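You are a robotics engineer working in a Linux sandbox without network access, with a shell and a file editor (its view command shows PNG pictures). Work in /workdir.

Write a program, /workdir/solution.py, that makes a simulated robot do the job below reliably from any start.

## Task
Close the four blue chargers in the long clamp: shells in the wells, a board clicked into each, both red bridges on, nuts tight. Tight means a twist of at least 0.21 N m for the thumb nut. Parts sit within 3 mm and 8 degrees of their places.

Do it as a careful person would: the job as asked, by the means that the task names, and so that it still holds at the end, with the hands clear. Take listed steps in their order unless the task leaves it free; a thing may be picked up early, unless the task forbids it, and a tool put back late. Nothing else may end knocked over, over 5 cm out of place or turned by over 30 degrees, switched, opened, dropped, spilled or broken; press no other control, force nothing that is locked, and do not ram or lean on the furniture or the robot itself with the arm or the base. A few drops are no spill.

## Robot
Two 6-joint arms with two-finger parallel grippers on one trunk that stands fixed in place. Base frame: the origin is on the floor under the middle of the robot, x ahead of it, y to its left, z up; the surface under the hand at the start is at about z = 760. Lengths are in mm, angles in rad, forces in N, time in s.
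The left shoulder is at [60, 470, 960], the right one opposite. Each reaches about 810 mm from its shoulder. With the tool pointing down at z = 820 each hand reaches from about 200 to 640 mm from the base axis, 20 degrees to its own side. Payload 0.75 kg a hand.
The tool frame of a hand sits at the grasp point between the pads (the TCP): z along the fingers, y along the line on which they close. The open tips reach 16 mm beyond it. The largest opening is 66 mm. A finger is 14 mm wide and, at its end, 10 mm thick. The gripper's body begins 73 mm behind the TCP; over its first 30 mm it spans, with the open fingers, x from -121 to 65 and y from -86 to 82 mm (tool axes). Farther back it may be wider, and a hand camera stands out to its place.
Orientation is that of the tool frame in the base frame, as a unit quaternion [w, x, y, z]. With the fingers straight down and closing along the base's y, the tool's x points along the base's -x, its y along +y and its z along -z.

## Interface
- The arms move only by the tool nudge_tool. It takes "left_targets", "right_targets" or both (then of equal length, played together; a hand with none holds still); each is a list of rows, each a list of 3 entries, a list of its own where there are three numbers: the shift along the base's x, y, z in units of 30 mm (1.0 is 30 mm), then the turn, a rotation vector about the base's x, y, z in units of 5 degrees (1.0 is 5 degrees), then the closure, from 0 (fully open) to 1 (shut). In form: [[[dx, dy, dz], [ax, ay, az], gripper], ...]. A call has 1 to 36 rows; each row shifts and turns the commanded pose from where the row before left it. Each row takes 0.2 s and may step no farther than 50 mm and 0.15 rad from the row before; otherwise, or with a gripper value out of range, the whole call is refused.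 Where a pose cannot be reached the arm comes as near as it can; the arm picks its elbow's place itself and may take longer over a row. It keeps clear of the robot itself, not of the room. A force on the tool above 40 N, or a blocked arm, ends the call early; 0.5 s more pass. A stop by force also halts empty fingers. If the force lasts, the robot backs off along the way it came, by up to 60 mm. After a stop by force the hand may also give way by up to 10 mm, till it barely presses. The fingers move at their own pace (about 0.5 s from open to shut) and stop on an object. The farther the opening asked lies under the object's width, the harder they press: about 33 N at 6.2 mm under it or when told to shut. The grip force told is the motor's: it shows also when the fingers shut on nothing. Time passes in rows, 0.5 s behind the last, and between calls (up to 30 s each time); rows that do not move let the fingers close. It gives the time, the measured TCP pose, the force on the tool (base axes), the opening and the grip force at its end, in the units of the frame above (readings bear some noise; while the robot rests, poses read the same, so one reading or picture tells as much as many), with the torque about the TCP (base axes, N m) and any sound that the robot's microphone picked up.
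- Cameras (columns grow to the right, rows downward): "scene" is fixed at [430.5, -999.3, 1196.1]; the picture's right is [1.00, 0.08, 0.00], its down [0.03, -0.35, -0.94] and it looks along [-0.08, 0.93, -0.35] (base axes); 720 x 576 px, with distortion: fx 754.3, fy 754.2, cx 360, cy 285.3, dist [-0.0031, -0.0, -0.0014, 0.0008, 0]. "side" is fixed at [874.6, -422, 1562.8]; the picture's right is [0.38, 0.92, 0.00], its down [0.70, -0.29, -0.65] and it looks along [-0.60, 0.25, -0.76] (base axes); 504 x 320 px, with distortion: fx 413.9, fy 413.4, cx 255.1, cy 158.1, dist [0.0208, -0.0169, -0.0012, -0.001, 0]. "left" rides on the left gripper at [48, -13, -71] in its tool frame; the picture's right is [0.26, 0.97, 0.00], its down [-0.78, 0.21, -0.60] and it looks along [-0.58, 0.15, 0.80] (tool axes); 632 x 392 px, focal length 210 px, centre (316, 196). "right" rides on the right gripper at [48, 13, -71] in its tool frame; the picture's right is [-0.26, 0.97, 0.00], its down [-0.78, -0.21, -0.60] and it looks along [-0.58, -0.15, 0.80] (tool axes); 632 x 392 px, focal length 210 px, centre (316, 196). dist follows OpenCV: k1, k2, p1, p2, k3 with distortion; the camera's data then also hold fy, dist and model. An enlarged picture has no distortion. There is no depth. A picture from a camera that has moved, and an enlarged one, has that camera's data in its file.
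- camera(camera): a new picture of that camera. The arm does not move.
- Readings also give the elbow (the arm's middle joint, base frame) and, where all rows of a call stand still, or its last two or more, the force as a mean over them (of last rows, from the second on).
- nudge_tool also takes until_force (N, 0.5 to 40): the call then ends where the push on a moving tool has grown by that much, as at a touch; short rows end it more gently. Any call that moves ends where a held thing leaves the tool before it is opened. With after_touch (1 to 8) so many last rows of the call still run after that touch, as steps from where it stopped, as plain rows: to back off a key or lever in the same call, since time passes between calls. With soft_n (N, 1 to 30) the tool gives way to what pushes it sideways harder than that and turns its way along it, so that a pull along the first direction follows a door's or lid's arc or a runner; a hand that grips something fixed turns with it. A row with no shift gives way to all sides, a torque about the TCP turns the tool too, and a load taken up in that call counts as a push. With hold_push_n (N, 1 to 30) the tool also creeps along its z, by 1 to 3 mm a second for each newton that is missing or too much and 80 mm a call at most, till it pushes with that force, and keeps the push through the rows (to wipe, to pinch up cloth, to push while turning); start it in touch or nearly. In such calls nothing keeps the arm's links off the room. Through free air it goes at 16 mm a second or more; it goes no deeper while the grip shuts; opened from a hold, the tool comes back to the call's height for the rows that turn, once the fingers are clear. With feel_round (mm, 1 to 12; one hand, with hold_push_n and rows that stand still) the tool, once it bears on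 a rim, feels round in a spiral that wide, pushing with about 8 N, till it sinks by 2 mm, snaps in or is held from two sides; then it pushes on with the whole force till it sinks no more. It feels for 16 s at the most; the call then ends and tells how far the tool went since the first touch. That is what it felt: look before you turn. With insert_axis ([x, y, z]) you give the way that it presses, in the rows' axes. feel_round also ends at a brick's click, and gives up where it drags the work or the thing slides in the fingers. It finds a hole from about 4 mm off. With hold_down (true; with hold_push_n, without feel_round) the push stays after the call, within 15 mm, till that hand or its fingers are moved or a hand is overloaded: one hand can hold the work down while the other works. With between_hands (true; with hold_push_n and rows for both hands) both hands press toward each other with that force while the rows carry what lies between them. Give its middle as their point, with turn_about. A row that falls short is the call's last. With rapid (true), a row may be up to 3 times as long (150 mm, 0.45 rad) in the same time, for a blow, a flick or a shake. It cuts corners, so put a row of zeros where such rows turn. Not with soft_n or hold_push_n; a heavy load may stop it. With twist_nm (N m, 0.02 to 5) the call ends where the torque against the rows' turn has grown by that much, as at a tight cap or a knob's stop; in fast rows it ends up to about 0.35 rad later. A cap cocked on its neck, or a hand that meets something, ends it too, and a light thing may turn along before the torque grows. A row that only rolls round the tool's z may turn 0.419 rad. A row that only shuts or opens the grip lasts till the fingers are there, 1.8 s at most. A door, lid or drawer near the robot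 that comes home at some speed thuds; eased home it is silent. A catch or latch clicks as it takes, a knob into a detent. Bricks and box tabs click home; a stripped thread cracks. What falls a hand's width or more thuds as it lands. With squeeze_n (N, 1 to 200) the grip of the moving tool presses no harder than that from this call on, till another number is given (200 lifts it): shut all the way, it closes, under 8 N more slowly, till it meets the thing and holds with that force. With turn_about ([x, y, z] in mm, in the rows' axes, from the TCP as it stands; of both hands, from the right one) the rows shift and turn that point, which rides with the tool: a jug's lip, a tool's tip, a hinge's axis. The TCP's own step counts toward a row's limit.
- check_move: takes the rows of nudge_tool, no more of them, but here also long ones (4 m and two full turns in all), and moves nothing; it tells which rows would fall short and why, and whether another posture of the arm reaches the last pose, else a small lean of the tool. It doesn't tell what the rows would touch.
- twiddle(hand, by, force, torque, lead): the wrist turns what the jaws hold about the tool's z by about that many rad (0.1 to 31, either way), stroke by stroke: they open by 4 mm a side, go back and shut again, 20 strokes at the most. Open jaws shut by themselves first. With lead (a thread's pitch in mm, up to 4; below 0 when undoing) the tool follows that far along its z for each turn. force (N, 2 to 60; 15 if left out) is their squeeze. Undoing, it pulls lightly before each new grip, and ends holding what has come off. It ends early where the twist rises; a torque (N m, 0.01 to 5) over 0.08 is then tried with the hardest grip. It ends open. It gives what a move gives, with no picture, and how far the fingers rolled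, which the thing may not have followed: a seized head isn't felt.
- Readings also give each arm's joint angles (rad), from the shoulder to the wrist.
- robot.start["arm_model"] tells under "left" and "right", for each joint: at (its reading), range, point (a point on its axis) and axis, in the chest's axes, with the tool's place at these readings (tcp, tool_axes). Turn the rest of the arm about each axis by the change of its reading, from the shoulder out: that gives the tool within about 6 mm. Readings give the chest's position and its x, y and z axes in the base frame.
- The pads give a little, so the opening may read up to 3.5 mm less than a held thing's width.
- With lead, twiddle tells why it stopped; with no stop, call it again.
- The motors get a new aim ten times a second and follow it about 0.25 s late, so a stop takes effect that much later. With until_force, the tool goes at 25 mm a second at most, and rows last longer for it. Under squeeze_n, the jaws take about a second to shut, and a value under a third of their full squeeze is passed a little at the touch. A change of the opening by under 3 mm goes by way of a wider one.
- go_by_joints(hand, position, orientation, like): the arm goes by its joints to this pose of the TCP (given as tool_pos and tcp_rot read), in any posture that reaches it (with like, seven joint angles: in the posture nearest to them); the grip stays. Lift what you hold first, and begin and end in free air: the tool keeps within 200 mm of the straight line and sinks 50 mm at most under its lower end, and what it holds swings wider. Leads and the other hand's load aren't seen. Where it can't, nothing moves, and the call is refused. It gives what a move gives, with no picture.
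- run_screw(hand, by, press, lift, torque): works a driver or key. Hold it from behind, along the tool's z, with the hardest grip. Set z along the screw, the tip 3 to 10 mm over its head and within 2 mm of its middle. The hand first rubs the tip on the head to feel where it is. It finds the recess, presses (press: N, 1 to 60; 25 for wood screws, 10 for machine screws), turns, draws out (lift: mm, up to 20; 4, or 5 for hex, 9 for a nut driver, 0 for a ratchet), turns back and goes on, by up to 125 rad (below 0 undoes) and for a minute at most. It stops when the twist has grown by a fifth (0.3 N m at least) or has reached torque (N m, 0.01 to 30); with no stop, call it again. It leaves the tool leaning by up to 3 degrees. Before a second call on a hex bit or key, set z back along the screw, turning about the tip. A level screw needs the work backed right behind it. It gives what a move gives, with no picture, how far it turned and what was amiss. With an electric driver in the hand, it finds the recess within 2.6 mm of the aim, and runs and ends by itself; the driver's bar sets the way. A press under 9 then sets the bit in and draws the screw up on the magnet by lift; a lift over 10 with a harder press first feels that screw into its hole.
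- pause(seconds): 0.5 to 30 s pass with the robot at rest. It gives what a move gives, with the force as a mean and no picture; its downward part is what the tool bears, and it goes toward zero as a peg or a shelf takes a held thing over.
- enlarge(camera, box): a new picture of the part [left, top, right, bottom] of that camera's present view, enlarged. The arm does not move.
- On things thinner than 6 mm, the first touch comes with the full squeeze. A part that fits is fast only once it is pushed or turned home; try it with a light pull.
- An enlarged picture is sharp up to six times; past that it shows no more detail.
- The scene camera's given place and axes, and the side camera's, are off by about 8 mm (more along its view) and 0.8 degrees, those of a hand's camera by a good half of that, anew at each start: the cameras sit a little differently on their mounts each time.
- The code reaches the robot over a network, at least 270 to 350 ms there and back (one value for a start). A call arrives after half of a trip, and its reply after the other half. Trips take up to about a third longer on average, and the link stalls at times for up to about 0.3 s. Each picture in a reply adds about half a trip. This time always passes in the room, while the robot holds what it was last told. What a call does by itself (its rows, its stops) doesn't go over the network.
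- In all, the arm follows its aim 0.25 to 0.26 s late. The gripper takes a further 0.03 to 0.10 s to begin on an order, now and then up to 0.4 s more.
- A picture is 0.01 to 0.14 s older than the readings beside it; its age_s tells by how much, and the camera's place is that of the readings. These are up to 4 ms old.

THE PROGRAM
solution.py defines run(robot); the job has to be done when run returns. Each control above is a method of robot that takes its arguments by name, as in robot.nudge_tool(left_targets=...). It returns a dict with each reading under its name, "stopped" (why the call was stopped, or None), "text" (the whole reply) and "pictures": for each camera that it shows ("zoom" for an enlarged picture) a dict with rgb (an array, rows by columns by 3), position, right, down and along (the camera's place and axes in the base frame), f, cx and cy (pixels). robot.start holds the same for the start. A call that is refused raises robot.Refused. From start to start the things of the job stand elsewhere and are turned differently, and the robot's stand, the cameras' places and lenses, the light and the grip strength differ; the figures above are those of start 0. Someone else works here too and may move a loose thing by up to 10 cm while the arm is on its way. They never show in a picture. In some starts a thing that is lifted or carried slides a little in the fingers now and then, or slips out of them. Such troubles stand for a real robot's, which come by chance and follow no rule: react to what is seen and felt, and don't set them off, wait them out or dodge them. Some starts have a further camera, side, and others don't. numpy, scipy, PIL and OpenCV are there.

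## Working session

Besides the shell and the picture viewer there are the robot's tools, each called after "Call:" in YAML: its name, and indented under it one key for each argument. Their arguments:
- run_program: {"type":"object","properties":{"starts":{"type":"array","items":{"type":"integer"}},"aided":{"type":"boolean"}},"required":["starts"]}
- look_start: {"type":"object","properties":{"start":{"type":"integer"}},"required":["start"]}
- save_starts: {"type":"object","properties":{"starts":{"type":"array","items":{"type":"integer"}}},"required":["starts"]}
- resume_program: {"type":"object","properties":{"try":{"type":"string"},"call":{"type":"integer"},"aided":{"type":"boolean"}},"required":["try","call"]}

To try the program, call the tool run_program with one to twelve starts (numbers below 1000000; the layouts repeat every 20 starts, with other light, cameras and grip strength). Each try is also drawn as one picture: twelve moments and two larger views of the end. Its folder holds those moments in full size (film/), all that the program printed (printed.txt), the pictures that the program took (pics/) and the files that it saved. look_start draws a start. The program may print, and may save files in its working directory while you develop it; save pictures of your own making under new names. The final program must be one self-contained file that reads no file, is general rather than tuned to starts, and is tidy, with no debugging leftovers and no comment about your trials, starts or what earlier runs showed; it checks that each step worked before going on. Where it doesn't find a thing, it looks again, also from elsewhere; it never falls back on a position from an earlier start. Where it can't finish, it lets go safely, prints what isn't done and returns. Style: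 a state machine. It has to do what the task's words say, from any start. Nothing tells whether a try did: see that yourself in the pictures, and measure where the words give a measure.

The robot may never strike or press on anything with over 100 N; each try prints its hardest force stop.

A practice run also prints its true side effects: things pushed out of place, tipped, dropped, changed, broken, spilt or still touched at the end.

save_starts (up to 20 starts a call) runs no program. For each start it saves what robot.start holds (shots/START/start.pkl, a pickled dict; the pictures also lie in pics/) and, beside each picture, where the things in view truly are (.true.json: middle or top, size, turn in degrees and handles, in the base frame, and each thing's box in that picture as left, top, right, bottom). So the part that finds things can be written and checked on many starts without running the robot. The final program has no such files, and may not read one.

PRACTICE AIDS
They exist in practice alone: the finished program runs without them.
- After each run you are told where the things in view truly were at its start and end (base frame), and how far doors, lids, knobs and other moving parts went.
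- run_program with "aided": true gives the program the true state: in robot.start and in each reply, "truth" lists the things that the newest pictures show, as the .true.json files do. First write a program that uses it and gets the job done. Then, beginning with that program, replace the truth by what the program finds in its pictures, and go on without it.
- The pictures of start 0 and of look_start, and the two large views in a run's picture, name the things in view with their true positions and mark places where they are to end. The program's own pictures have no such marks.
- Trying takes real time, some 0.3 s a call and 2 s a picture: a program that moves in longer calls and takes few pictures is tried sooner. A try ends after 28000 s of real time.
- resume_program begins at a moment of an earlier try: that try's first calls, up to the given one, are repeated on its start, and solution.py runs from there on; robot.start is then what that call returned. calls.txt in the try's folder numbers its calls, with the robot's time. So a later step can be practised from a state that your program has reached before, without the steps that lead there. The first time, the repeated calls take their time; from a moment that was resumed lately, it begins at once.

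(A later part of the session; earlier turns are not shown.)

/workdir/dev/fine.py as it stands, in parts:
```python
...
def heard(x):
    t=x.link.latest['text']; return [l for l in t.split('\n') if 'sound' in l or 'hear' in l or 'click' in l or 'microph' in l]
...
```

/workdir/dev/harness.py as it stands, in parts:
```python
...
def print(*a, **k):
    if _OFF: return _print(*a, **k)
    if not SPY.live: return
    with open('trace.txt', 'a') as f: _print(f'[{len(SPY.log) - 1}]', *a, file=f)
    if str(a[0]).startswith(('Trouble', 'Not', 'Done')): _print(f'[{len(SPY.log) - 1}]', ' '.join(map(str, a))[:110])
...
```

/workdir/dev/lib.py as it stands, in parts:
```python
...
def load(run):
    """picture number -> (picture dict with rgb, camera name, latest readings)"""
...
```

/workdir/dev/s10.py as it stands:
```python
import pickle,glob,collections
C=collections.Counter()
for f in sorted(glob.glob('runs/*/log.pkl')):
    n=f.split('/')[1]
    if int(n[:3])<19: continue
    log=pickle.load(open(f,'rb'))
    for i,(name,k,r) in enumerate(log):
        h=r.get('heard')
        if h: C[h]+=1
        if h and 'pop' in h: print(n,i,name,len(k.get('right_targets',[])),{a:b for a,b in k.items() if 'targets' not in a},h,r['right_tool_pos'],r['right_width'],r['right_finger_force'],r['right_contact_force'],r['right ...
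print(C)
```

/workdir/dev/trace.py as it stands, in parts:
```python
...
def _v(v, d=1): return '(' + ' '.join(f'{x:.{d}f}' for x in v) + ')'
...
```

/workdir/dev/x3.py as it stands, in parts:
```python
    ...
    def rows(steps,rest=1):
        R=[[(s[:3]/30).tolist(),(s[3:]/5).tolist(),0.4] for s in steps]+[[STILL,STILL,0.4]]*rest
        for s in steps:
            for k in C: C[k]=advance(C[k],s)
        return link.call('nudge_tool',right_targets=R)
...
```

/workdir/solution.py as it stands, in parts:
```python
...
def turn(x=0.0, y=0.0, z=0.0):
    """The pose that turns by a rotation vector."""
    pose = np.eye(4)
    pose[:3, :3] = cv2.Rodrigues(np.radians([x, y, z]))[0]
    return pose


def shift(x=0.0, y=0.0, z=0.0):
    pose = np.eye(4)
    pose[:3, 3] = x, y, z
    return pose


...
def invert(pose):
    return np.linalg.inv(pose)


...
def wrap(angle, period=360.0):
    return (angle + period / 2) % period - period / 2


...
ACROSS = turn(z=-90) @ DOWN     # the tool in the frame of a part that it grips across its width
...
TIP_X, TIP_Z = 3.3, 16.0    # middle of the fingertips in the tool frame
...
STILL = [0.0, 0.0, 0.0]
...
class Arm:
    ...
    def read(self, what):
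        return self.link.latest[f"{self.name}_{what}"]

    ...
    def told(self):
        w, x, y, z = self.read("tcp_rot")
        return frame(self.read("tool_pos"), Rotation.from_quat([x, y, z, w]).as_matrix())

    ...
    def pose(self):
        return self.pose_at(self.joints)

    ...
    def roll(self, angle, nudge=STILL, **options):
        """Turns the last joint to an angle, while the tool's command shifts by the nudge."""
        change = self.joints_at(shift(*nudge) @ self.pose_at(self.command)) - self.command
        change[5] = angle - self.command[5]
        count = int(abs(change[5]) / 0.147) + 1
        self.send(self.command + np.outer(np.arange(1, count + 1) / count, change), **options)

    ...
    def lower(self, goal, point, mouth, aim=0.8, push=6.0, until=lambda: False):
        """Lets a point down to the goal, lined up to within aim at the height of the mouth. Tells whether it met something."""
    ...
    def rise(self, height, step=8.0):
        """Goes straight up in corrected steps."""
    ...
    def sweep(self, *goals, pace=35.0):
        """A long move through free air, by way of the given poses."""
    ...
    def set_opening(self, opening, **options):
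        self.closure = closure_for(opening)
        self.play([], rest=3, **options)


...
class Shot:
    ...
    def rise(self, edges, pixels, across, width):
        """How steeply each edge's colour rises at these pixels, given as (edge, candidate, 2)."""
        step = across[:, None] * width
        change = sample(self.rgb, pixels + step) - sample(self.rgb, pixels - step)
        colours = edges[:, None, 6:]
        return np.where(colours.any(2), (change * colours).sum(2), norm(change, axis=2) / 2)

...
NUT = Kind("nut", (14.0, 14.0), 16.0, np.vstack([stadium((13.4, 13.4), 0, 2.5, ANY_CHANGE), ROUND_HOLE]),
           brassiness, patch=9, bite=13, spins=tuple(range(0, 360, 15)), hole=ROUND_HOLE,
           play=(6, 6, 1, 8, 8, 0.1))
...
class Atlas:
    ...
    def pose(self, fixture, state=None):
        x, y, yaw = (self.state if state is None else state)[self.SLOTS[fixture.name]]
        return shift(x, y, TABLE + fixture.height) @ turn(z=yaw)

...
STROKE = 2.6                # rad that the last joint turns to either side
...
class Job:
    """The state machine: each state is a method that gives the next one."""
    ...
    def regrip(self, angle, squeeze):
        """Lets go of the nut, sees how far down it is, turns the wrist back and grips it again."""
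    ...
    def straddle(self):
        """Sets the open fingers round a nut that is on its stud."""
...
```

```bash
cd /workdir; python3 - <<'E'
import pickle
for n,idx in ((140,(321,353,423,449)),(143,(326,459)),(153,(281,285,353,422)),(156,(304,308,444,561))):
    log=pickle.load(open(f'runs/026_start{n}/log.pkl','rb'))
    for i in idx:
        a,k,r=log[i]; rows=k.get('right_targets',[])
        print(n,i,a,len(rows),rows[-1][2] if rows else '',{x:y for x,y in k.items() if 'targets' not in x},r['heard'],r['right_tool_pos'],r['right_width'],r['right_contact_force'],r['right_ft_torque'])
log=pickle.load(open(f'runs/026_start153/log.pkl','rb'))
print(log[281][2]['text'][:1500])
print([t for t in log[281][2]['truth'] if abs(t['centre'][0]-410)<10 and t['centre'][1]<-150])
E
python3 dev/s10.py | cut -c1-250
```

```text
140 321 nudge_tool 1 1.0 {} pop [459.4, -312.5, 860.3] 26.5 [-0.8, 0.4, 0.2] [0.13, -0.19, 0.25]
140 353 nudge_tool 3 1.0 {'squeeze_n': 200} pop [459.6, -313.2, 858.2] 27.0 [-0.3, -0.9, 2.8] [0.02, 0.08, 0.03]
140 423 nudge_tool 3 1.0 {'squeeze_n': 200} snap [460.2, -312.3, 843.0] 21.2 [-1.8, -0.1, 6.0] [-0.01, 0.25, -0.03]
140 449 nudge_tool 3 0.7272727272727273 {} snap [461.4, -276.1, 839.8] 18.4 [2.2, 1.4, 9.4] [-0.15, 0.26, 0.02]
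143 326 nudge_tool 1 1.0 {} pop [408.9, -316.4, 858.9] 26.4 [0.9, 0.2, 3.8] [-0.16, 0.33, 0.3]
143 459 nudge_tool 3 1.0 {'squeeze_n': 200} snap [410.5, -280.9, 839.0] 15.6 [-5.3, -2.3, 12.8] [-0.04, -0.1, 0.02]
153 281 nudge_tool 36 1.0 {} pop [409.9, -214.2, 860.8] 27.5 [2.0, 0.8, 1.8] [-0.08, 0.12, 0.1]
153 285 nudge_tool 3 1.0 {'squeeze_n': 12} pop [408.9, -214.2, 860.6] 27.2 [-1.3, -0.3, 0.1] [0.04, -0.09, -0.03]
153 353 nudge_tool 3 1.0 {'squeeze_n': 200} snap [409.5, -214.3, 857.5] 26.4 [0.3, -1.1, 2.9] [-0.02, 0.02, 0.07]
153 422 nudge_tool 3 1.0 {'squeeze_n': 200} snap [409.2, -215.4, 840.5] 21.0 [0.6, 1.1, 7.4] [-0.29, 0.08, 0.01]
156 304 nudge_tool 36 1.0 {} pop [410.3, -267.8, 859.6] 27.2 [-0.8, -0.8, 0.4] [-0.03, -0.03, 0.25]
156 308 nudge_tool 3 1.0 {'squeeze_n': 200} pop [410.7, -267.3, 859.4] 27.2 [-0.1, 0.4, 2.4] [0.16, 0.09, 0.03]
156 444 nudge_tool 3 1.0 {'squeeze_n': 200} snap [411.2, -266.1, 842.5] 21.4 [0.9, -0.1, 7.5] [0.18, 0.08, 0.02]
156 561 nudge_tool 3 0.7272727272727273 {} snap [413.1, -299.6, 839.8] 18.2 [-1.1, -1.0, 9.1] [-0.02, 0.09, 0.0]
t: 579.5
left_tool_pos: [298.3, 301.8, 1079.0]
left_tcp_rot: [-0.004, 0.131, 0.991, 0.003]
left_contact_force: [0.1, -0.1, 0.7]
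left_ft_torque: [0.04, 0.02, 0.0]
left_width: 65.9
left_finger_force: 0.1
left_joint angles: [0.616, -0.216, 0.0, 1.744, -0.002, 1.623, 0.353]
left_elbow: [54.4, 473.2, 1265.3]
right_tool_pos: [409.9, -214.2, 860.8]
right_tcp_rot: [-0.009, 0.835, 0.55, -0.008]
right_contact_force: [2.0, 0.8, 1.8]
right_ft_torque: [-0.08, 0.12, 0.1]
right_width: 27.5
right_finger_force: 11.8
right_joint angles: [0.623, 0.417, 0.0, 1.676, 0.021, 1.063, 2.588]
right_elbow: [202.0, -369.9, 1211.0]
right joints allow a turn about the tool's z of: [0.349, -5.585]
chest position: [-0.1, 0.1, 960.1]
chest axes: [[1.0, 0.0, 0.0], [0.0, 1.0, 0.0], [0.0, 0.0, 1.0]]
heard: pop
[{'name': 'blue shell', 'centre': [411.0, -251.0, 792.0], 'size': [37.0, 20.0, 57.0], 'yaw': -91.0, 'tilt': 0, 'foot_top_z': [764.0, 821.0]}, {'name': 'blue shell', 'centre': [410.0, -178.0, 792.0], 'size': [37.0, 20.0, 57.0], 'yaw': -90.0, 'tilt': 0, 'foot_top_z': [764.0, 821.0]}, {'name': 'red bridge', 'centre': [410.0, -215.0, 831.0], 'size': [108.0, 22.0, 15.0], 'yaw': -90.0, 'tilt': 0, 'foot_top_z': [824.0, 839.0]}, {'name': 'tested board', 'centre': [411.0, -251.0, 804.0], 'size': [38.0, 16.0, 40.0], 'yaw': -91.0, 'tilt': 0, 'foot_top_z': [784.0, 824.0]}, {'name': 'tested board', 'centre': [410.0, -178.0, 804.0], 'size': [38.0, 16.0, 40.0], 'yaw': -89.0, 'tilt': 0, 'foot_top_z': [784.0, 824.0]}, {'name': 'thumb nut', 'centre': [410.0, -215.0, 847.0], 'size': [28.0, 28.0, 16.0], 'yaw': 75.0, 'tilt': 0, 'foot_top_z': [839.0, 855.0]}]
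021_start8 576 twiddle 0 {'hand': 'right', 'by': 10, 'force': 15, 'torque': 0.3, 'lead': 1.25} pop [409.2, -217.9, 860.6] 26.8 15.4 [1.1, -0.1, -1.3] [0.13, 0.06, 0.05] 2.501
022_start100 738 twiddle 0 {'hand': 'right', 'by': 10, 'force': 15, 'torque': 0.3, 'lead': 1.25} pop [464.3, -448.4, 867.4] 66.3 0.1 [-2.4, -0.5, -0.4] [0.04, -0.12, -0.01] 0.723
022_start100 750 nudge_tool 3 {'squeeze_n': 200} pop [460.3, -446.1, 858.2] 26.8 33.0 [-1.2, -0.5, 6.4] [0.09, -0.07, -0.01] 1.674
022_start103 580 twiddle 0 {'hand': 'right', 'by': 10, 'force': 15, 'torque': 0.3, 'lead': 1.25} pop [409.3, -315.8, 863.9] 26.6 31.7 [-0.6, -0.2, -0.1] [0.06, 0.05, -0.16] 2.204
025_start123 325 nudge_tool 1 {} pop [410.0, -315.3, 861.0] 26.9 21.7 [6.0, 0.2, 3.9] [-0.09, 0.24, 0.27] -0.073
025_start133 312 nudge_tool 3 {} pop [409.1, -212.6, 859.3] 26.5 30.0 [1.1, 0.3, 0.3] [-0.13, 0.21, 0.17] -0.916
025_start136 292 nudge_tool 36 {} pop [408.4, -272.7, 858.8] 27.2 11.3 [-12.1, -7.7, 10.8] [0.14, -0.07, 0.34] 2.58
025_start136 297 nudge_tool 3 {'squeeze_n': 200} pop [411.4, -267.8, 859.1] 27.1 29.0 [-3.9, -1.5, -0.7] [0.16, -0.39, -0.01] -1.492
026_start140 321 nudge_tool 1 {} pop [459.4, -312.5, 860.3] 26.5 27.0 [-0.8, 0.4, 0.2] [0.13, -0.19, 0.25] -1.419
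026_start140 353 nudge_tool 3 {'squeeze_n': 200} pop [459.6, -313.2, 858.2] 27.0 27.1 [-0.3, -0.9, 2.8] [0.02, 0.08, 0.03] 2.595
026_start143 326 nudge_tool 1 {} pop [408.9, -316.4, 858.9] 26.4 29.7 [0.9, 0.2, 3.8] [-0.16, 0.33, 0.3] -1.309
026_start153 281 nudge_tool 36 {} pop [409.9, -214.2, 860.8] 27.5 11.8 [2.0, 0.8, 1.8] [-0.08, 0.12, 0.1] 2.588
026_start153 285 nudge_tool 3 {'squeeze_n': 12} pop [408.9, -214.2, 860.6] 27.2 9.3 [-1.3, -0.3, 0.1] [0.04, -0.09, -0.03] -2.599
026_start156 304 nudge_tool 36 {} pop [410.3, -267.8, 859.6] 27.2 10.8 [-0.8, -0.8, 0.4] [-0.03, -0.03, 0.25] 2.576
026_start156 308 nudge_tool 3 {'squeeze_n': 200} pop [410.7, -267.3, 859.4] 27.2 31.2 [-0.1, 0.4, 2.4] [0.16, 0.09, 0.03] -2.004
Counter({'snap': 93, 'pop': 15, 'thud, thud': 1})
```

```bash
cd /workdir; ls runs/026_start153 | grep -v '^p[0-9]' ; cat runs/026_start153/printed.txt; ls runs/026_start153/film; ls runs/022_start111 | grep -v '^p[0-9]'; cat shots/0/*.json 2>/dev/null | head -0; ls shots | head -30
```

```text
calls.txt
film
film.png
log.pkl
pics
points.pkl
printed.txt
solution.py
trace.txt
[635] Done: the four chargers are closed in the clamp and both nuts are tight.
real time 1160 calls 635 pics 59
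00_0s.png
01_44s.png
02_93s.png
03_136s.png
04_195s.png
05_273s.png
06_430s.png
07_611s.png
08_756s.png
09_889s.png
10_1099s.png
11_1251s.png
calls.txt
film
film.png
log.pkl
pics
points.pkl
printed.txt
solution.py
trace.txt
0
1
10
11
12
13
14
15
16
17
18
19
2
3
4
5
6
7
8
9
```

```bash
cd /workdir; cat > dev/s12.py <<'E'
import pickle,sys,numpy as np
np.set_printoptions(precision=2,suppress=True,linewidth=200)
n,a,b=sys.argv[1],int(sys.argv[2]),int(sys.argv[3])
log=pickle.load(open(f'runs/{n}/log.pkl','rb'))
for i in range(a,min(b+1,len(log))):
    name,k,r=log[i]
    if 'right_tool_pos' not in r: continue
    rows=k.get('right_targets')
    d=f"n{len(rows)} g{rows[-1][2]:.1f}" if rows else name[:7]
    T=[t for t in r.get('truth',[]) if abs(t['centre'][0]-r['right_tool_pos'][0])<12 and abs(t['centre'][1]-r['right_tool_pos'][1])<50 and 'clamp' not in t['name']]
    s=' '.join(f"{t['name'][-5:-3]}{t['centre'][0]%100:.0f},{-t['centre'][1]%100:.0f},{t['centre'][2]%100:.0f}y{t['yaw']:.0f}t{t['tilt']}" for t in T)
    print(i,d,*r['right_tool_pos'],'q%.2f'%r['right_joint angles'][-1],'w',r['right_width'],r['right_finger_force'],'F',*r['right_contact_force'],'T',*r['right_ft_torque'],r.get('heard') or '',s)
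E
python3 dev/s12.py 026_start153 270 300; python3 dev/s12.py 026_start140 308 324
```

```text
270 n3 g1.0 409.1 -214.5 860.7 q-2.59 w 27.1 10.0 F -1.8 -0.2 0.3 T 0.1 -0.12 0.0  sh11,51,92y-91t0 sh10,78,92y-90t0 ri10,15,32y-90t0 bo11,51,4y-91t0 bo10,78,4y-89t0 b 10,15,49y85t0
271 n36 g1.0 409.6 -214.4 860.7 q2.59 w 26.9 9.6 F -1.5 -0.5 -0.2 T 0.03 -0.01 0.05  sh11,51,92y-91t0 sh10,78,92y-90t0 ri10,15,32y-90t0 bo11,51,4y-91t0 bo10,78,4y-89t0 b 10,15,48y145t0
272 n3 g0.4 409.7 -214.3 860.8 q2.60 w 42.0 0.0 F -1.5 -2.6 0.3 T 0.1 -0.05 0.04  sh11,51,92y-91t0 sh10,78,92y-90t0 ri10,15,32y-90t0 bo11,51,4y-91t0 bo10,78,4y-89t0 b 10,15,48y145t0
274 n36 g0.4 409.4 -214.6 860.7 q-2.59 w 42.0 0.0 F 0.7 0.3 0.2 T -0.07 0.08 -0.02  sh11,51,92y-91t0 sh10,78,92y-90t0 ri10,15,32y-90t0 bo11,51,4y-91t0 bo10,78,4y-89t0 b 10,15,48y145t0
275 n3 g1.0 409.5 -214.1 860.7 q-2.59 w 26.9 10.0 F -0.1 0.2 0.3 T 0.04 -0.05 -0.02  sh11,51,92y-91t0 sh10,78,92y-90t0 ri10,15,32y-90t0 bo11,51,4y-91t0 bo10,78,4y-89t0 b 10,15,48y145t0
276 n36 g1.0 409.7 -214.2 860.4 q2.59 w 26.8 10.4 F 1.8 1.5 -0.7 T 0.01 0.06 0.01  sh11,51,92y-91t0 sh10,78,92y-90t0 ri10,15,32y-90t0 bo11,51,4y-91t0 bo10,78,4y-89t0 b 10,15,47y-155t0
277 n3 g0.4 409.7 -214.2 860.5 q2.60 w 41.9 0.2 F 0.3 -1.0 -0.3 T 0.12 -0.12 -0.03  sh11,51,92y-91t0 sh10,78,92y-90t0 ri10,15,32y-90t0 bo11,51,4y-91t0 bo10,78,4y-89t0 b 10,15,47y-155t0
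279 n36 g0.4 409.0 -214.9 860.5 q-2.59 w 41.9 0.0 F 1.9 0.6 0.0 T -0.1 0.09 0.02  sh11,51,92y-91t0 sh10,78,92y-90t0 ri10,15,32y-90t0 bo11,51,4y-91t0 bo10,78,4y-89t0 b 10,15,47y-155t0
280 n3 g1.0 409.4 -214.2 860.3 q-2.59 w 26.9 9.6 F 0.3 -0.5 -0.4 T 0.14 -0.1 0.0  sh11,51,92y-91t0 sh10,78,92y-90t0 ri10,15,32y-90t0 bo11,51,4y-91t0 bo10,78,4y-89t0 b 10,15,47y-155t0
281 n36 g1.0 409.9 -214.2 860.8 q2.59 w 27.5 11.8 F 2.0 0.8 1.8 T -0.08 0.12 0.1 pop sh11,51,92y-91t0 sh10,78,92y-90t0 ri10,15,31y-90t0 bo11,51,4y-91t0 bo10,78,4y-89t0 b 10,15,47y75t0
282 n3 g0.4 409.9 -214.2 860.7 q2.60 w 42.7 0.1 F -0.1 0.0 0.1 T 0.03 0.0 -0.03  sh11,51,92y-91t0 sh10,78,92y-90t0 ri10,15,31y-90t0 bo11,51,4y-91t0 bo10,78,4y-89t0 b 10,15,47y75t0
284 n36 g0.4 409.6 -214.7 860.5 q-2.58 w 42.7 0.0 F 2.2 0.9 1.0 T -0.12 0.14 -0.02  sh11,51,92y-91t0 sh10,78,92y-90t0 ri10,15,31y-90t0 bo11,51,4y-91t0 bo10,78,4y-89t0 b 10,15,47y75t0
285 n3 g1.0 408.9 -214.2 860.6 q-2.60 w 27.2 9.3 F -1.3 -0.3 0.1 T 0.04 -0.09 -0.03 pop sh11,51,92y-91t0 sh10,78,92y-90t0 ri10,15,31y-90t0 bo11,51,4y-91t0 bo10,78,4y-89t0 b 10,15,47y75t0
286 n36 g1.0 410.1 -214.0 860.6 q2.58 w 27.4 11.6 F 0.8 0.0 0.4 T -0.05 0.0 0.15  sh11,51,92y-91t0 sh10,78,92y-90t0 ri10,15,31y-90t0 bo10,51,4y-91t0 bo10,78,4y-89t0 b 10,15,47y32t0
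287 n3 g0.4 410.0 -214.1 860.6 q2.60 w 42.2 0.1 F 0.6 -0.7 -0.5 T 0.04 0.0 -0.02  sh11,51,92y-91t0 sh10,78,92y-90t0 ri10,15,31y-90t0 bo10,51,4y-91t0 bo10,78,4y-89t0 b 10,15,47y32t0
289 n32 g0.4 409.1 -214.8 860.4 q-1.99 w 42.2 0.0 F -0.9 -0.9 -0.2 T -0.07 0.04 -0.02  sh11,51,92y-91t0 sh10,78,92y-90t0 ri10,15,31y-90t0 bo10,51,4y-91t0 bo10,78,4y-89t0 b 10,15,47y32t0
290 n3 g1.0 409.5 -214.0 860.6 q-1.99 w 27.0 32.8 F 0.9 1.7 0.5 T 0.04 0.07 0.01  sh11,51,92y-91t0 sh10,78,92y-90t0 ri10,15,31y-90t0 bo11,51,4y-91t0 bo10,78,4y-89t0 b 10,15,47y32t0
291 n1 g1.0 409.6 -213.9 860.5 q-1.90 w 27.0 33.7 F 2.5 0.7 0.7 T 0.14 0.08 0.21  sh11,51,92y-91t0 sh10,78,92y-90t0 ri10,15,31y-90t0 bo11,51,4y-91t0 bo10,78,4y-89t0 b 10,15,47y27t0
292 n1 g1.0 409.5 -213.9 860.5 q-1.78 w 27.0 33.1 F 2.0 1.0 -0.4 T 0.18 0.02 0.19  sh11,51,92y-91t0 sh10,78,92y-90t0 ri10,15,31y-90t0 bo10,51,4y-91t0 bo10,78,4y-89t0 b 10,15,47y20t0
293 n1 g1.0 409.5 -213.8 860.6 q-1.66 w 27.1 32.9 F 1.2 1.3 0.0 T 0.11 0.01 0.21  sh11,51,92y-91t0 sh10,78,92y-90t0 ri10,15,31y-90t0 bo10,51,4y-91t0 bo10,78,4y-89t0 b 10,15,47y14t0
294 n1 g1.0 409.2 -213.4 860.7 q-1.53 w 26.8 32.8 F 1.0 1.2 0.7 T 0.07 0.02 0.13  sh11,51,92y-91t0 sh10,78,92y-90t0 ri10,15,31y-90t0 bo10,51,4y-91t0 bo10,78,4y-89t0 b 10,15,47y13t0
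295 n1 g1.0 409.3 -213.3 860.7 q-1.42 w 26.5 32.7 F 2.0 1.7 0.0 T 0.08 0.01 0.2  sh11,51,92y-91t0 sh10,78,92y-90t0 ri10,15,31y-90t0 bo10,51,4y-91t0 bo10,78,4y-89t0 b 10,15,47y13t0
296 n1 g1.0 409.4 -213.3 860.7 q-1.30 w 26.3 32.8 F 1.3 0.8 0.2 T 0.06 0.03 0.27  sh11,51,92y-91t0 sh10,78,92y-90t0 ri10,15,31y-90t0 bo10,51,4y-91t0 bo10,78,4y-89t0 b 10,15,46y7t0
297 n1 g1.0 409.5 -213.2 860.7 q-1.18 w 26.3 32.8 F 1.2 0.4 -0.5 T 0.02 0.0 0.25  sh11,51,92y-91t0 sh10,78,92y-90t0 ri10,15,31y-90t0 bo10,51,4y-91t0 bo10,78,4y-89t0 b 10,15,46y1t0
298 n1 g1.0 409.6 -213.2 860.7 q-1.06 w 26.3 32.9 F 3.1 3.4 1.0 T 0.02 0.07 0.25  sh11,51,92y-91t0 sh10,78,92y-90t0 ri10,15,31y-90t0 bo10,51,4y-91t0 bo10,78,4y-89t0 b 10,15,46y-6t0
299 n1 g1.0 409.6 -213.3 860.8 q-0.95 w 26.3 32.9 F -0.2 -0.9 0.6 T 0.27 -0.39 0.46  sh11,51,92y-91t0 sh10,78,92y-90t0 ri10,15,31y-90t0 bo10,51,4y-91t0 bo10,78,4y-89t0 b 10,15,46y-8t0
300 n1 g1.0 410.0 -213.7 860.8 q-0.83 w 27.3 32.9 F 1.3 1.7 0.6 T 0.04 -0.25 0.37  sh11,51,92y-91t0 sh10,78,92y-90t0 ri10,15,31y-90t0 bo10,51,4y-91t0 bo10,78,4y-89t0 b 10,15,46y-8t0
308 n3 g0.4 459.4 -313.5 860.9 q2.60 w 42.4 0.0 F -1.3 -0.9 0.4 T 0.03 0.0 0.0  sh60,50,92y-90t0 sh60,80,92y-90t0 ri60,15,31y90t0 bo60,50,4y-89t0 bo60,80,4y-88t0 b 60,15,47y-65t0
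310 n36 g0.4 459.6 -313.8 860.6 q-2.59 w 42.4 0.0 F 0.0 0.3 -0.4 T 0.0 -0.12 0.03  sh60,50,92y-90t0 sh60,80,92y-90t0 ri60,15,31y90t0 bo60,50,4y-89t0 bo60,80,4y-88t0 b 60,15,47y-65t0
311 n3 g1.0 459.4 -312.9 860.7 q-2.59 w 27.2 10.8 F 0.6 -0.3 -0.6 T 0.11 -0.06 -0.04  sh60,50,92y-90t0 sh60,80,92y-90t0 ri60,15,31y90t0 bo60,50,4y-89t0 bo60,80,4y-88t0 b 60,15,47y-65t0
312 n36 g1.0 459.4 -313.4 861.3 q2.59 w 27.8 11.5 F -4.3 -1.1 0.7 T 0.04 -0.2 0.18  sh60,50,92y-90t0 sh60,80,92y-90t0 ri60,15,31y90t0 bo60,50,4y-89t0 bo60,80,4y-88t0 b 60,15,47y-66t0
313 n3 g0.4 459.5 -313.4 861.2 q2.60 w 42.3 0.0 F -1.1 -0.8 0.4 T 0.05 0.08 -0.01  sh60,50,92y-90t0 sh60,80,92y-90t0 ri60,15,31y90t0 bo60,50,4y-89t0 bo60,80,4y-88t0 b 60,15,47y-66t0
315 n32 g0.4 459.2 -314.0 860.2 q-1.99 w 42.3 0.1 F -3.1 -0.8 -1.4 T 0.07 -0.19 0.0  sh60,50,92y-90t0 sh60,80,92y-90t0 ri60,15,31y90t0 bo60,50,4y-89t0 bo60,80,4y-88t0 b 60,15,47y-66t0
316 n3 g1.0 459.7 -313.0 860.3 q-1.99 w 26.6 27.2 F -1.9 -1.4 -0.3 T 0.16 -0.19 -0.06  sh60,50,92y-90t0 sh60,80,92y-90t0 ri60,15,31y90t0 bo60,50,4y-89t0 bo60,80,4y-88t0 b 60,15,47y-66t0
317 n1 g1.0 459.6 -312.8 860.3 q-1.90 w 26.5 27.2 F -1.4 0.0 -0.5 T 0.22 -0.18 0.2  sh60,50,92y-90t0 sh60,80,92y-90t0 ri60,15,31y90t0 bo60,50,4y-89t0 bo60,80,4y-88t0 b 60,15,47y-67t0
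318 n1 g1.0 459.4 -312.7 860.3 q-1.78 w 26.5 27.0 F -1.8 -0.7 -1.0 T 0.09 -0.28 0.32  sh60,50,92y-90t0 sh60,80,92y-90t0 ri60,15,31y90t0 bo60,50,4y-89t0 bo60,80,4y-88t0 b 60,15,47y-73t0
319 n1 g1.0 459.4 -312.6 860.3 q-1.66 w 26.5 27.1 F -2.2 -1.0 -0.2 T 0.09 -0.27 0.34  sh60,50,92y-90t0 sh60,80,92y-90t0 ri60,15,31y90t0 bo60,50,4y-89t0 bo60,80,4y-88t0 b 60,15,47y-79t0
320 n1 g1.0 459.4 -312.5 860.3 q-1.54 w 26.5 27.1 F 2.8 0.5 -0.7 T 0.14 -0.02 0.32  sh60,50,92y-90t0 sh60,80,92y-90t0 ri60,15,31y90t0 bo60,50,4y-89t0 bo60,80,4y-88t0 b 60,15,47y-86t0
321 n1 g1.0 459.4 -312.5 860.3 q-1.42 w 26.5 27.0 F -0.8 0.4 0.2 T 0.13 -0.19 0.25 pop sh60,50,92y-90t0 sh60,80,92y-90t0 ri60,15,31y90t0 bo60,50,4y-89t0 bo60,80,4y-88t0 b 60,15,47y-92t0
322 n1 g1.0 459.5 -312.5 860.3 q-1.29 w 26.5 26.8 F 3.3 1.1 0.3 T 0.13 0.08 0.28  sh60,50,92y-90t0 sh60,80,92y-90t0 ri61,15,31y90t0 bo60,50,4y-89t0 bo61,80,4y-88t0 b 60,15,47y-100t0
323 n1 g1.0 459.5 -312.5 860.3 q-1.18 w 26.5 27.1 F 1.1 1.6 0.6 T 0.13 0.01 0.26  sh60,50,92y-90t0 sh61,80,92y-91t0 ri61,15,31y90t0 bo60,50,4y-89t0 bo61,80,4y-88t0 b 60,15,47y-106t0
324 n1 g1.0 459.5 -312.5 860.2 q-1.06 w 26.5 27.0 F 1.6 1.0 0.1 T 0.07 -0.12 0.32  sh60,50,92y-90t0 sh61,80,92y-91t0 ri61,15,31y90t0 bo60,50,4y-89t0 bo61,80,4y-88t0 b 60,15,47y-113t0
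```

```bash
cd /workdir; python3 - <<'E'
import pickle,glob
for f in sorted(glob.glob('runs/02[0-4]*/log.pkl')):
    log=pickle.load(open(f,'rb')); n=f.split('/')[1]
    idx=[i for i,(a,k,r) in enumerate(log) if a=='twiddle']
    if not idx: continue
    out=[]
    for i in idx:
        a,k,r=log[i]
        # following single-row calls
        tw=[]
        for j in range(i+1,len(log)):
            if log[j][0]=='twiddle': break
            rr=log[j][2]
            if log[j][0]=='nudge_tool' and rr['right_width']<30 and rr['right_width']>24 and rr['right_tool_pos'][2]<866 and rr['right_finger_force']>18: tw.append(f"{rr['right_ft_torque'][2]:.2f}"+('P' if rr.get('heard') else ''))
            if rr.get('right_tool_pos',[0,0,0])[2]>900: break
        out.append(f"[{i} tq{k['torque']} f{k['force']} r{r.get('fingers rolled')} z{r['right_tool_pos'][2]:.0f} {r.get('heard') or ''} {(r['stopped'] or '')[:60]} {' '.join(tw[-8:])}]")
    print(n,*out,sep='\n   ')
E
```

```text
020_start8
   [535 tq0.3 f15 r3.002 z869   ]
   [537 tq0.3 f15 r6.301 z866   ]
   [539 tq0.3 f15 r8.029 z867   ]
   [541 tq0.3 f15 r7.086 z869   ]
   [543 tq0.3 f15 r6.004 z868   ]
021_start8
   [535 tq0.3 f15 r6.301 z873   ]
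   [547 tq0.3 f15 r10.001 z871   ]
   [561 tq0.3 f15 r10.001 z866   ]
   [568 tq0.3 f15 r10.001 z865   ]
   [576 tq0.3 f15 r5.411 z861 pop it has come off its thread and is still held 0.06 0.09 0.06 0.10 0.11 0.05 0.05 0.05]
022_start100
   [572 tq0.3 f15 r10.001 z867   ]
   [588 tq0.3 f15 r10.001 z863   ]
   [596 tq0.3 f15 r10.001 z852   ]
   [615 tq0.3 f15 r10.001 z863   ]
   [634 tq0.3 f15 r3.142 z862  the grip shut on nothing 0.25 0.24 0.21 -0.01 -0.01 0.02 -0.04 -0.03]
   [700 tq0.3 f15 r10.001 z867   ]
   [710 tq0.3 f15 r6.126 z854   ]
   [714 tq0.3 f15 r7.156 z861   ]
   [720 tq0.3 f15 r10.001 z860   ]
   [727 tq0.3 f15 r9.25 z863   ]
   [738 tq0.3 f15 r4.869 z867 pop the twist at the wrist rose to the torque asked for 0.13 0.08 0.12 0.09 0.11 0.09 0.14 0.08]
022_start101
   [818 tq0.3 f15 r8.796 z879  the grip shut on nothing 0.02 0.01 0.03 -0.06 0.02 0.02 -0.02 -0.05]
   [895 tq0.3 f15 r10.001 z856   ]
   [899 tq0.3 f15 r7.522 z877  the grip shut on nothing -0.02 0.03 -0.05 0.00 0.01 0.03 0.02 0.07]
022_start103
   [546 tq0.3 f15 r10.001 z866   ]
   [560 tq0.3 f15 r10.001 z869   ]
   [568 tq0.3 f15 r10.001 z866   ]
   [580 tq0.3 f15 r8.378 z864 pop it has come off its thread and is still held 0.21 0.17 0.20 0.22 0.23 0.07 -0.02 -0.01]
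   [652 tq0.3 f15 r10.001 z866   ]
   [664 tq0.3 f15 r9.25 z869   ]
   [671 tq0.3 f15 r10.001 z867   ]
   [680 tq0.3 f15 r10.001 z864   ]
   [694 tq0.3 f15 r1.745 z848  the twist at the wrist rose to the torque asked for 0.22 0.23 0.31 0.26 0.25 0.20 0.27 0.21]
022_start104
   [703 tq0.3 f15 r2.251 z860   ]
   [712 tq0.3 f15 r9.215 z862   ]
   [717 tq0.3 f15 r8.814 z857   ]
   [733 tq0.3 f15 r10.001 z867   ]
   [738 tq0.3 f15 r7.54 z857  it has come off its thread and is still held 0.15 0.20 0.17 0.21 0.17 0.00 0.00 0.02]
   [836 tq0.3 f15 r6.999 z858   ]
   [840 tq0.3 f15 r3.77 z861   ]
   [857 tq0.3 f15 r9.093 z854   ]
   [861 tq0.3 f15 r8.378 z855  the arm has no room for the strokes 0.01 -0.01 0.00 0.02 0.00 0.00 -0.02 0.01]
022_start105
   [738 tq0.3 f15 r6.65 z855   0.01 0.05 -0.01]
022_start110
   [648 tq0.3 f15 r3.665 z862   ]
   [657 tq0.3 f15 r8.552 z866   ]
   [662 tq0.3 f15 r10.001 z858   ]
   [673 tq0.3 f15 r10.001 z866   ]
   [682 tq0.3 f15 r7.383 z858  the twist at the wrist rose to the torque asked for 0.34 0.30 0.27 0.25 0.26 0.29 0.05 0.03]
   [749 tq0.3 f15 r6.597 z868   ]
   [762 tq0.3 f15 r4.922 z856   ]
   [776 tq0.3 f15 r1.745 z856   ]
   [780 tq0.3 f15 r5.812 z866   ]
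   [794 tq0.3 f15 r9.076 z869   ]
   [809 tq0.3 f15 r4.922 z854   ]
   [813 tq0.3 f15 r2.793 z846  the grip shut on nothing 0.02 0.05 0.03 -0.02 0.04 0.05 0.12 0.09]
022_start111
   [662 tq0.3 f15 r8.901 z863   ]
   [668 tq0.3 f15 r10.001 z865   ]
   [677 tq0.3 f15 r10.001 z865   ]
   [686 tq0.3 f15 r8.779 z864  the twist at the wrist rose to the torque asked for 0.17 0.16 0.17 0.20 0.17 -0.01 -0.02 0.02]
   [764 tq0.3 f15 r10.001 z864   ]
   [778 tq0.3 f15 r10.001 z870   ]
   [795 tq0.3 f15 r10.001 z862   ]
   [812 tq0.3 f15 r7.837 z860  it turns too hard, or the strokes slip, at about 0.27 N m 0.25 0.19 0.22 0.25 0.17 0.20 0.17 0.15]
022_start113
   [553 tq0.3 f15 r3.508 z855   ]
   [558 tq0.3 f15 r5.428 z878  the grip shut on nothing 0.07 0.01 0.06 0.06 0.04 -0.03 0.00 -0.02]
   [628 tq0.3 f15 r6.999 z868   ]
   [641 tq0.3 f15 r10.001 z866   ]
   [657 tq0.3 f15 r4.869 z857   ]
   [661 tq0.3 f15 r2.81 z855   ]
   [665 tq0.3 f15 r5.952 z855   ]
   [669 tq0.3 f15 r2.513 z846  the twist at the wrist rose to the torque asked for 0.01 0.05 0.04 0.02 0.06 0.02 0.05 0.05]
022_start115
   [590 tq0.3 f15 r1.03 z843  the twist at the wrist rose to the torque asked for 0.05 0.01 0.04 -0.01 0.01 0.03 0.00 -0.06]
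   [661 tq0.3 f15 r10.001 z871   ]
   [676 tq0.3 f15 r9.093 z868   ]
   [691 tq0.3 f15 r5.236 z853   ]
   [706 tq0.3 f15 r10.001 z863   ]
   [722 tq0.3 f15 r5.952 z854   ]
   [730 tq0.3 f15 r3.805 z867  the twist at the wrist rose to the torque asked for -0.01 0.05 0.11 0.10]
022_start116
   [583 tq0.3 f15 r4.538 z860   ]
   [596 tq0.3 f15 r10.001 z870   0.01]
022_start117
   [742 tq0.3 f15 r2.443 z878  the grip shut on nothing 0.01 0.02 0.03 0.00 0.02 -0.02 0.00 -0.01]
   [817 tq0.3 f15 r3.84 z858   ]
   [834 tq0.3 f15 r10.001 z868   ]
   [849 tq0.3 f15 r10.001 z866   ]
   [867 tq0.3 f15 r10.001 z862   -0.02 0.05 0.07 0.07]
```

```bash
cd /workdir; cat dev/build.sh; python3 - <<'E'
import pickle
for n in (153,140,156,143):
    P=pickle.load(open(f'runs/026_start{n}/points.pkl','rb')); print(n,[k for k in P if k[1] in('screw','tighten','thread')])
E
cat > dev/x5.py <<'E'
# tightening experiments
_Y=[None,0.]
def show(job,tag=''):
    h=job.hand; r=job.link.latest; C=job.bench.pose(job.plan.seat)[:2,3]
    T=[t for t in r.get('truth',[]) if abs(t['centre'][0]-C[0])<12 and abs(t['centre'][1]-C[1])<50 and 'clamp' not in t['name']]
    nut=[t for t in T if 'nut' in t['name']]
    if nut:
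        y=nut[0]['yaw']
        if _Y[0] is not None: _Y[1]+=-wrap(y-_Y[0]+SENSE[0]*120)+SENSE[0]*120
        _Y[0]=y
    s=' '.join(f"{t['name'][-5:-3]}{t['centre'][0]-round(C[0]):.0f},{t['centre'][2]%100:.0f},{wrap(t['yaw']+90,180):.0f}" for t in T if 'nut' not in t['name'] and 'shell' not in t['name'])
    print(f"   {tag} nut {_Y[1]:.0f} z{nut[0]['centre'][2]%100 if nut else 0:.0f} tw {h.twist:.2f} F",_v(h.force,0),'T',_v(h.read('ft_torque')[:2],2),f"z{h.told[2,3]:.1f} w{h.opening}",s,(r.get('heard') or '').upper())
SENSE=[1]
def state(job): return job.link.heard.count('snap')-job.link.heard.count('pop')
def fine(job,grip,goal,step=0.15,every=3,start=-STROKE,**o):
    """strokes in small steps until the twist is at goal or the stroke is used up"""
    h=job.hand; n=job.regrip(start,grip); show(job,f'grip{grip}'); tw=[0]*3; k=0
    while h.command[5]<STROKE and np.mean(tw[-3:])<goal:
        h.roll(h.command[5]+step,n*step/(STROKE-start) if o.get('nudge',1) else STILL); tw.append(h.twist); k+=1
        if k%every==0 or job.link.latest.get('heard'): show(job,'  '+' '.join(f'{x:.2f}' for x in tw[-every:]))
    return np.mean(tw[-3:])
def press_bridge(job,push=20,ys=(36,-36)):
    h,tips=job.hand,shift(TIP_X,0,TIP_Z); h.set_opening(NUT.opening); h.rise(30,step=12)
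    for y in ys:
        goal=job.bench.pose(job.plan.seat)@shift(y=y,z=-NUT.height)@turn(z=90)@ACROSS; h.closure=1.0
        h.sweep(shift(z=28)@goal@invert(tips)); h.lower(shift(z=-8)@goal,tips,14,aim=1.5,push=push); show(job,f'pressed {y}'); h.rise(28,step=12); show(job,'up')
    h.set_opening(NUT.opening); job.straddle()
def undo(job,angle=2*STROKE):
    SENSE[0]=-1; n=job.regrip(STROKE,200); show(job,'undo grip'); job.hand.roll(STROKE-angle,n+[0,0,1.5]); show(job,'undone'); SENSE[0]=1
def exp(job):
    job.link.heard=''; job.link.latest=job.link.robot.start; show(job,'start'); EXP(job)
Job.exp=exp; ENTER='exp'
E
cat > dev/opt.py <<'E'
STOP=(); RESUME=('026_start153',271,'screw')
def EXP(job):
    for i in range(4):
        if fine(job,12,.15,step=.3,every=4)>=.15: break
    fine(job,200,.33,step=.12)
    print('STATE',state(job))
    if state(job)<0:
        press_bridge(job); print('STATE',state(job))
    if state(job)<0:
        undo(job); press_bridge(job); print('STATE',state(job))
E
dev/build.sh dev/opt.py dev/trace.py dev/x5.py; tail -n 3 solution.py
```

```text
#!/bin/bash
# build.sh [experiment files]: concatenates the sources with the harness
cd /workdir; cat src/*.py "$@" dev/harness.py > solution.py; python3 -m py_compile solution.py
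153 [(245, 'thread'), (246, 'screw'), (251, 'screw'), (256, 'screw'), (261, 'screw'), (266, 'screw'), (271, 'screw'), (276, 'screw'), (281, 'screw'), (286, 'tighten')]
140 [(259, 'thread'), (260, 'screw'), (265, 'screw'), (270, 'screw'), (277, 'screw'), (282, 'screw'), (287, 'screw'), (292, 'screw'), (297, 'screw'), (302, 'screw'), (307, 'screw'), (312, 'tighten')]
156 [(266, 'thread'), (267, 'screw'), (274, 'screw'), (279, 'screw'), (284, 'screw'), (289, 'screw'), (294, 'screw'), (299, 'screw'), (304, 'tighten')]
143 [(273, 'thread'), (274, 'screw'), (281, 'screw'), (286, 'screw'), (291, 'screw'), (296, 'screw'), (301, 'screw'), (306, 'screw'), (311, 'screw'), (316, 'tighten')]
    finally:
        if not _OFF: _pickle.dump(spy.log, open('log.pkl', 'wb'))
        _print('real time', round(_time.time() - t0), 'calls', len(spy.log) - 1, 'pics', spy.n)
```

Call:
resume_program:
  try: "026_start153"
  call: 271
  aided: true

```text
start 153: the program ran to its end; ended at 691 s after 85 calls; force stops 0; side effects: none; picture: runs/027_start153/film.png
truly, at the start (base frame, mm): blue shell middle [401.0, 96.0, 793.0], turned -90.0 degrees; blue shell middle [401.0, 36.0, 793.0], turned -90.0 degrees; blue shell middle [401.0, -24.0, 793.0], turned -90.0 degrees; blue shell middle [401.0, -84.0, 793.0], turned -90.0 degrees; red bridge middle [270.0, 141.0, 767.0], turned 62.0 degrees; red bridge middle [271.0, -31.0, 767.0], turned 67.0 degrees; tested board middle [347.0, 96.0, 791.0], turned -90.0 degrees; tested board middle [347.0, 36.0, 791.0], turned -90.0 degrees; tested board middle [347.0, -24.0, 791.0], turned -90.0 degrees; tested board middle [347.0, -84.0, 791.0], turned -90.0 degrees; thumb nut middle [471.0, -99.0, 768.0], turned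 -150.0 degrees; thumb nut middle [332.0, -245.0, 768.0], turned -43.0 degrees; grey kit tray middle [374.0, 6.0, 774.0], turned -90.0 degrees; test button middle [544.0, 122.0, 787.0], slid to -0.0 (shut 0.0, open 3.0); tester power button middle [544.0, 75.0, 787.0], slid to -0.0 (shut 0.0, open 3.0); usb test plug middle [503.0, 25.0, 764.0], turned -90.0 degrees
truly, at the end (base frame, mm): blue shell middle [401.0, 97.0, 793.0], turned -90.0 degrees; blue shell middle [401.0, 37.0, 793.0], turned -90.0 degrees; blue shell middle [411.0, -250.0, 792.0], turned -90.0 degrees; blue shell middle [410.0, -179.0, 792.0], turned -90.0 degrees; red bridge middle [270.0, 141.0, 767.0], turned 62.0 degrees; red bridge middle [410.0, -215.0, 832.0], turned -95.0 degrees; tested board middle [347.0, 97.0, 791.0], turned -90.0 degrees; tested board middle [360.0, 36.0, 796.0], turned -93.0 degrees; tested board middle [411.0, -250.0, 804.0], turned -88.0 degrees; tested board middle [410.0, -179.0, 804.0], turned -92.0 degrees; thumb nut middle [410.0, -215.0, 847.0], turned -180.0 degrees; thumb nut middle [332.0, -245.0, 768.0], turned -43.0 degrees; screw tub middle [490.0, 500.0, 888.0], turned -90.0 degrees; test button middle [544.0, 122.0, 787.0], slid to -0.0 (shut 0.0, open 3.0); grey kit tray middle [374.0, 7.0, 774.0], turned -90.0 degrees; tester power button middle [544.0, 75.0, 787.0], slid to -0.0 (shut 0.0, open 3.0)
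truly, parts that move: test button slides from 0 (shut) to 3 (open) mm: -0 at the start, -0 to -0 on the way, -0 at the end; tester power button slides from 0 (shut) to 3 (open) mm: -0 at the start, -0 to -0 on the way, -0 at the end
[281] Trouble: the fingers closed to 0 mm on the nut.
[290] Trouble: the board is not where it was.
[310] Trouble: the board stopped 54 mm over its seat.
[314] Trouble: the board stopped 53 mm over its seat.
[317] Trouble: the board stopped 54 mm over its seat.
[321] Trouble: the board stopped 54 mm over its seat.
[325] Trouble: the board stopped 53 mm over its seat.
[329] Trouble: the board stopped 53 mm over its seat.
[333] Trouble: the board stopped 54 mm over its seat.
[336] Trouble: the board stopped 54 mm over its seat.
[339] Trouble: the board stopped 54 mm over its seat.
[343] Trouble: the board stopped 54 mm over its seat.
[346] Trouble: the board stopped 54 mm over its seat.
[356] Not done: 1 x board.
real time 183 calls 356 pics 46
```

```bash
cd /workdir; head -n 14 runs/027_start153/trace.txt | cut -c1-220; python3 dev/s12.py 027_start153 272 282
```

```text
[271]    start nut 0 z48 tw -0.00 F (1 1 1) T (-0.01 0.04) z860.5 w27.0 ri1,32,0 bo2,4,2 
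[273]    confirm p31 nut True s1.00/52 moved (-0.1 0.1 -0.9 -0.0 -0.0 -0.0) at (-0.3 64.6 60.8) 
[281] Trouble: the fingers closed to 0 mm on the nut.
[283] == 11 board right cost 21 tilt 0 along 0 from (409 -254 824) to clamp (0 29 29)
[286]    confirm p32 board False s0.00/0 moved (0.0 0.0 0.0 -0.0 0.0 0.0) at (0.6 29.0 28.9) 
[288]    confirm p33 board False s0.00/0 moved (0.0 0.0 0.0 -0.0 0.0 0.0) at (0.6 29.0 28.9) 
[290]    confirm p34 board False s0.00/0 moved (0.0 -0.0 0.0 -0.0 0.0 -0.0) at (0.6 29.0 28.9) 
[290] Trouble: the board is not where it was.
[291] == 11 board right cost 13 tilt 0 along 0 from (349 34 811) to clamp (0 29 29)
[293]    confirm p35 board True s0.90/64 moved (0.1 -0.0 -0.1 -0.1 0.0 0.4) at (-26.9 30.0 21.7) 
[301]    lower n8 met=False [-0.3 0.0 z16.4 F1] [0.8 0.2 z15.0 F3] [0.1 -1.4 z8.5 F2] [0.4 -1.0 z8.0 F2] [0.4 -1.0 z5.1 F2] [0.5 -0.2 z2.3 F2] [-0.7 -0.4 z-1.3 F1]
[308]    load p36 True s0.82/79 slid (-0.6 0.7 1.1 -0.3 -0.2 0.1) w15.5 
[310]    lower n2 met=True [-1.3 -0.8 z66.6 F3] [-1.9 -1.3 z64.1 F9]
[310] Trouble: the board stopped 54 mm over its seat.
272 n3 g0.4 409.7 -214.3 860.5 q2.60 w 42.0 0.1 F 0.7 0.4 0.7 T 0.05 -0.01 0.01  sh11,50,92y-91t0 sh10,79,92y-91t0 ri10,14,32y-90t0 bo11,50,4y-88t0 bo10,79,4y-92t0 b 10,15,48y145t0
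274 n36 g0.4 409.3 -214.5 860.5 q-2.59 w 42.0 0.1 F 0.5 0.0 0.5 T -0.05 0.05 -0.01  sh11,50,92y-91t0 sh10,79,92y-91t0 ri10,14,32y-90t0 bo11,50,4y-88t0 bo10,79,4y-92t0 b 10,15,48y145t0
275 n18 g0.4 407.0 -240.8 853.6 q-1.30 w 42.0 0.1 F 5.9 4.3 -1.8 T -0.12 0.15 0.01  sh11,50,92y-91t0 ri10,14,32y-90t0 bo11,50,4y-88t0 b 10,15,48y79t0
276 n9 g0.4 418.6 -256.7 855.5 q-2.58 w 40.4 0.0 F 7.2 -7.1 -5.1 T -0.11 -0.34 -0.03  sh10,50,92y-91t0 ri10,15,32y-96t0 bo10,50,4y-89t0 b 10,15,48y9t0
277 n9 g0.4 402.1 -237.5 857.6 q-1.29 w 42.1 0.9 F 6.8 2.3 -2.4 T 0.0 -0.08 -0.01  sh10,50,92y-91t0 ri10,15,32y-96t0 bo10,50,4y-89t0 b 10,15,48y61t0
278 n9 g0.4 411.5 -256.2 857.8 q-2.58 w 39.5 0.1 F 8.7 -11.9 -2.7 T -0.1 -0.12 -0.03  sh10,50,92y-91t0 ri10,15,32y-96t0 bo10,50,4y-89t0 b 10,15,48y-41t0
279 n9 g0.4 399.8 -238.8 860.0 q-1.29 w 42.0 0.1 F -0.9 -7.3 -4.0 T 0.04 -0.15 -0.08  sh10,50,92y-91t0 ri10,15,32y-96t0 bo10,50,4y-89t0 b 10,15,48y46t0
280 n9 g0.4 410.7 -255.6 860.6 q-2.57 w 39.1 0.0 F 5.7 -18.5 -7.3 T -0.34 -0.18 -0.11  sh10,50,92y-91t0 ri10,15,32y-96t0 bo10,50,4y-89t0 b 10,15,48y-50t0
281 n3 g1.0 397.4 -234.7 860.6 q-2.58 w 0.0 12.9 F 0.2 -3.2 -3.7 T -0.1 0.17 0.01  
282 n3 g0.4 392.5 -230.4 860.9 q-2.60 w 41.3 0.1 F -3.1 0.3 -2.2 T -0.16 0.19 0.16  
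```

```bash
cd /workdir; sed -i '1a JOB[:]=[JOB[i] for i in (0,1,4,5,8,10)]; MOST_TROUBLES=0' dev/opt.py; dev/build.sh dev/opt.py dev/trace.py dev/x5.py
```

```text
(no output)
```

Call:
resume_program:
  try: "026_start153"
  call: 271
  aided: true

```text
start 153: the program ran to its end; ended at 717 s after 103 calls; force stops 0; side effects: bridge nut is still touched; picture: runs/028_start153/film.png
truly, at the start (base frame, mm): blue shell middle [401.0, 96.0, 793.0], turned -90.0 degrees; blue shell middle [401.0, 36.0, 793.0], turned -90.0 degrees; blue shell middle [401.0, -24.0, 793.0], turned -90.0 degrees; blue shell middle [401.0, -84.0, 793.0], turned -90.0 degrees; red bridge middle [270.0, 141.0, 767.0], turned 62.0 degrees; red bridge middle [271.0, -31.0, 767.0], turned 67.0 degrees; tested board middle [347.0, 96.0, 791.0], turned -90.0 degrees; tested board middle [347.0, 36.0, 791.0], turned -90.0 degrees; tested board middle [347.0, -24.0, 791.0], turned -90.0 degrees; tested board middle [347.0, -84.0, 791.0], turned -90.0 degrees; thumb nut middle [471.0, -99.0, 768.0], turned -150.0 degrees; thumb nut middle [332.0, -245.0, 768.0], turned -43.0 degrees; grey kit tray middle [374.0, 6.0, 774.0], turned -90.0 degrees; test button middle [544.0, 122.0, 787.0], slid to -0.0 (shut 0.0, open 3.0); tester power button middle [544.0, 75.0, 787.0], slid to -0.0 (shut 0.0, open 3.0); usb test plug middle [503.0, 25.0, 764.0], turned -90.0 degrees
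truly, at the end (base frame, mm): blue shell middle [401.0, 97.0, 793.0], turned -90.0 degrees; blue shell middle [401.0, 37.0, 793.0], turned -90.0 degrees; blue shell middle [411.0, -250.0, 792.0], turned -90.0 degrees; blue shell middle [411.0, -179.0, 792.0], turned -91.0 degrees; red bridge middle [270.0, 141.0, 767.0], turned 62.0 degrees; red bridge middle [411.0, -214.0, 831.0], turned -90.0 degrees; tested board middle [347.0, 97.0, 791.0], turned -90.0 degrees; tested board middle [347.0, 37.0, 791.0], turned -90.0 degrees; tested board middle [411.0, -250.0, 804.0], turned -88.0 degrees; tested board middle [411.0, -179.0, 804.0], turned -92.0 degrees; thumb nut middle [410.0, -215.0, 847.0], turned 66.0 degrees; thumb nut middle [332.0, -245.0, 768.0], turned -43.0 degrees; fitted charger board middle [591.0, -166.0, 770.0], turned -50.0 degrees; charger middle [600.0, -158.0, 770.0], turned -50.0 degrees; fitted charger board middle [567.0, -64.0, 770.0], turned -105.0 degrees; charger middle [578.0, -67.0, 770.0], turned -105.0 degrees
truly, parts that move: test button slides from 0 (shut) to 3 (open) mm: -0 at the start, -0 to -0 on the way, -0 at the end; tester power button slides from 0 (shut) to 3 (open) mm: -0 at the start, -0 to -0 on the way, -0 at the end
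real time 227 calls 374 pics 35
```

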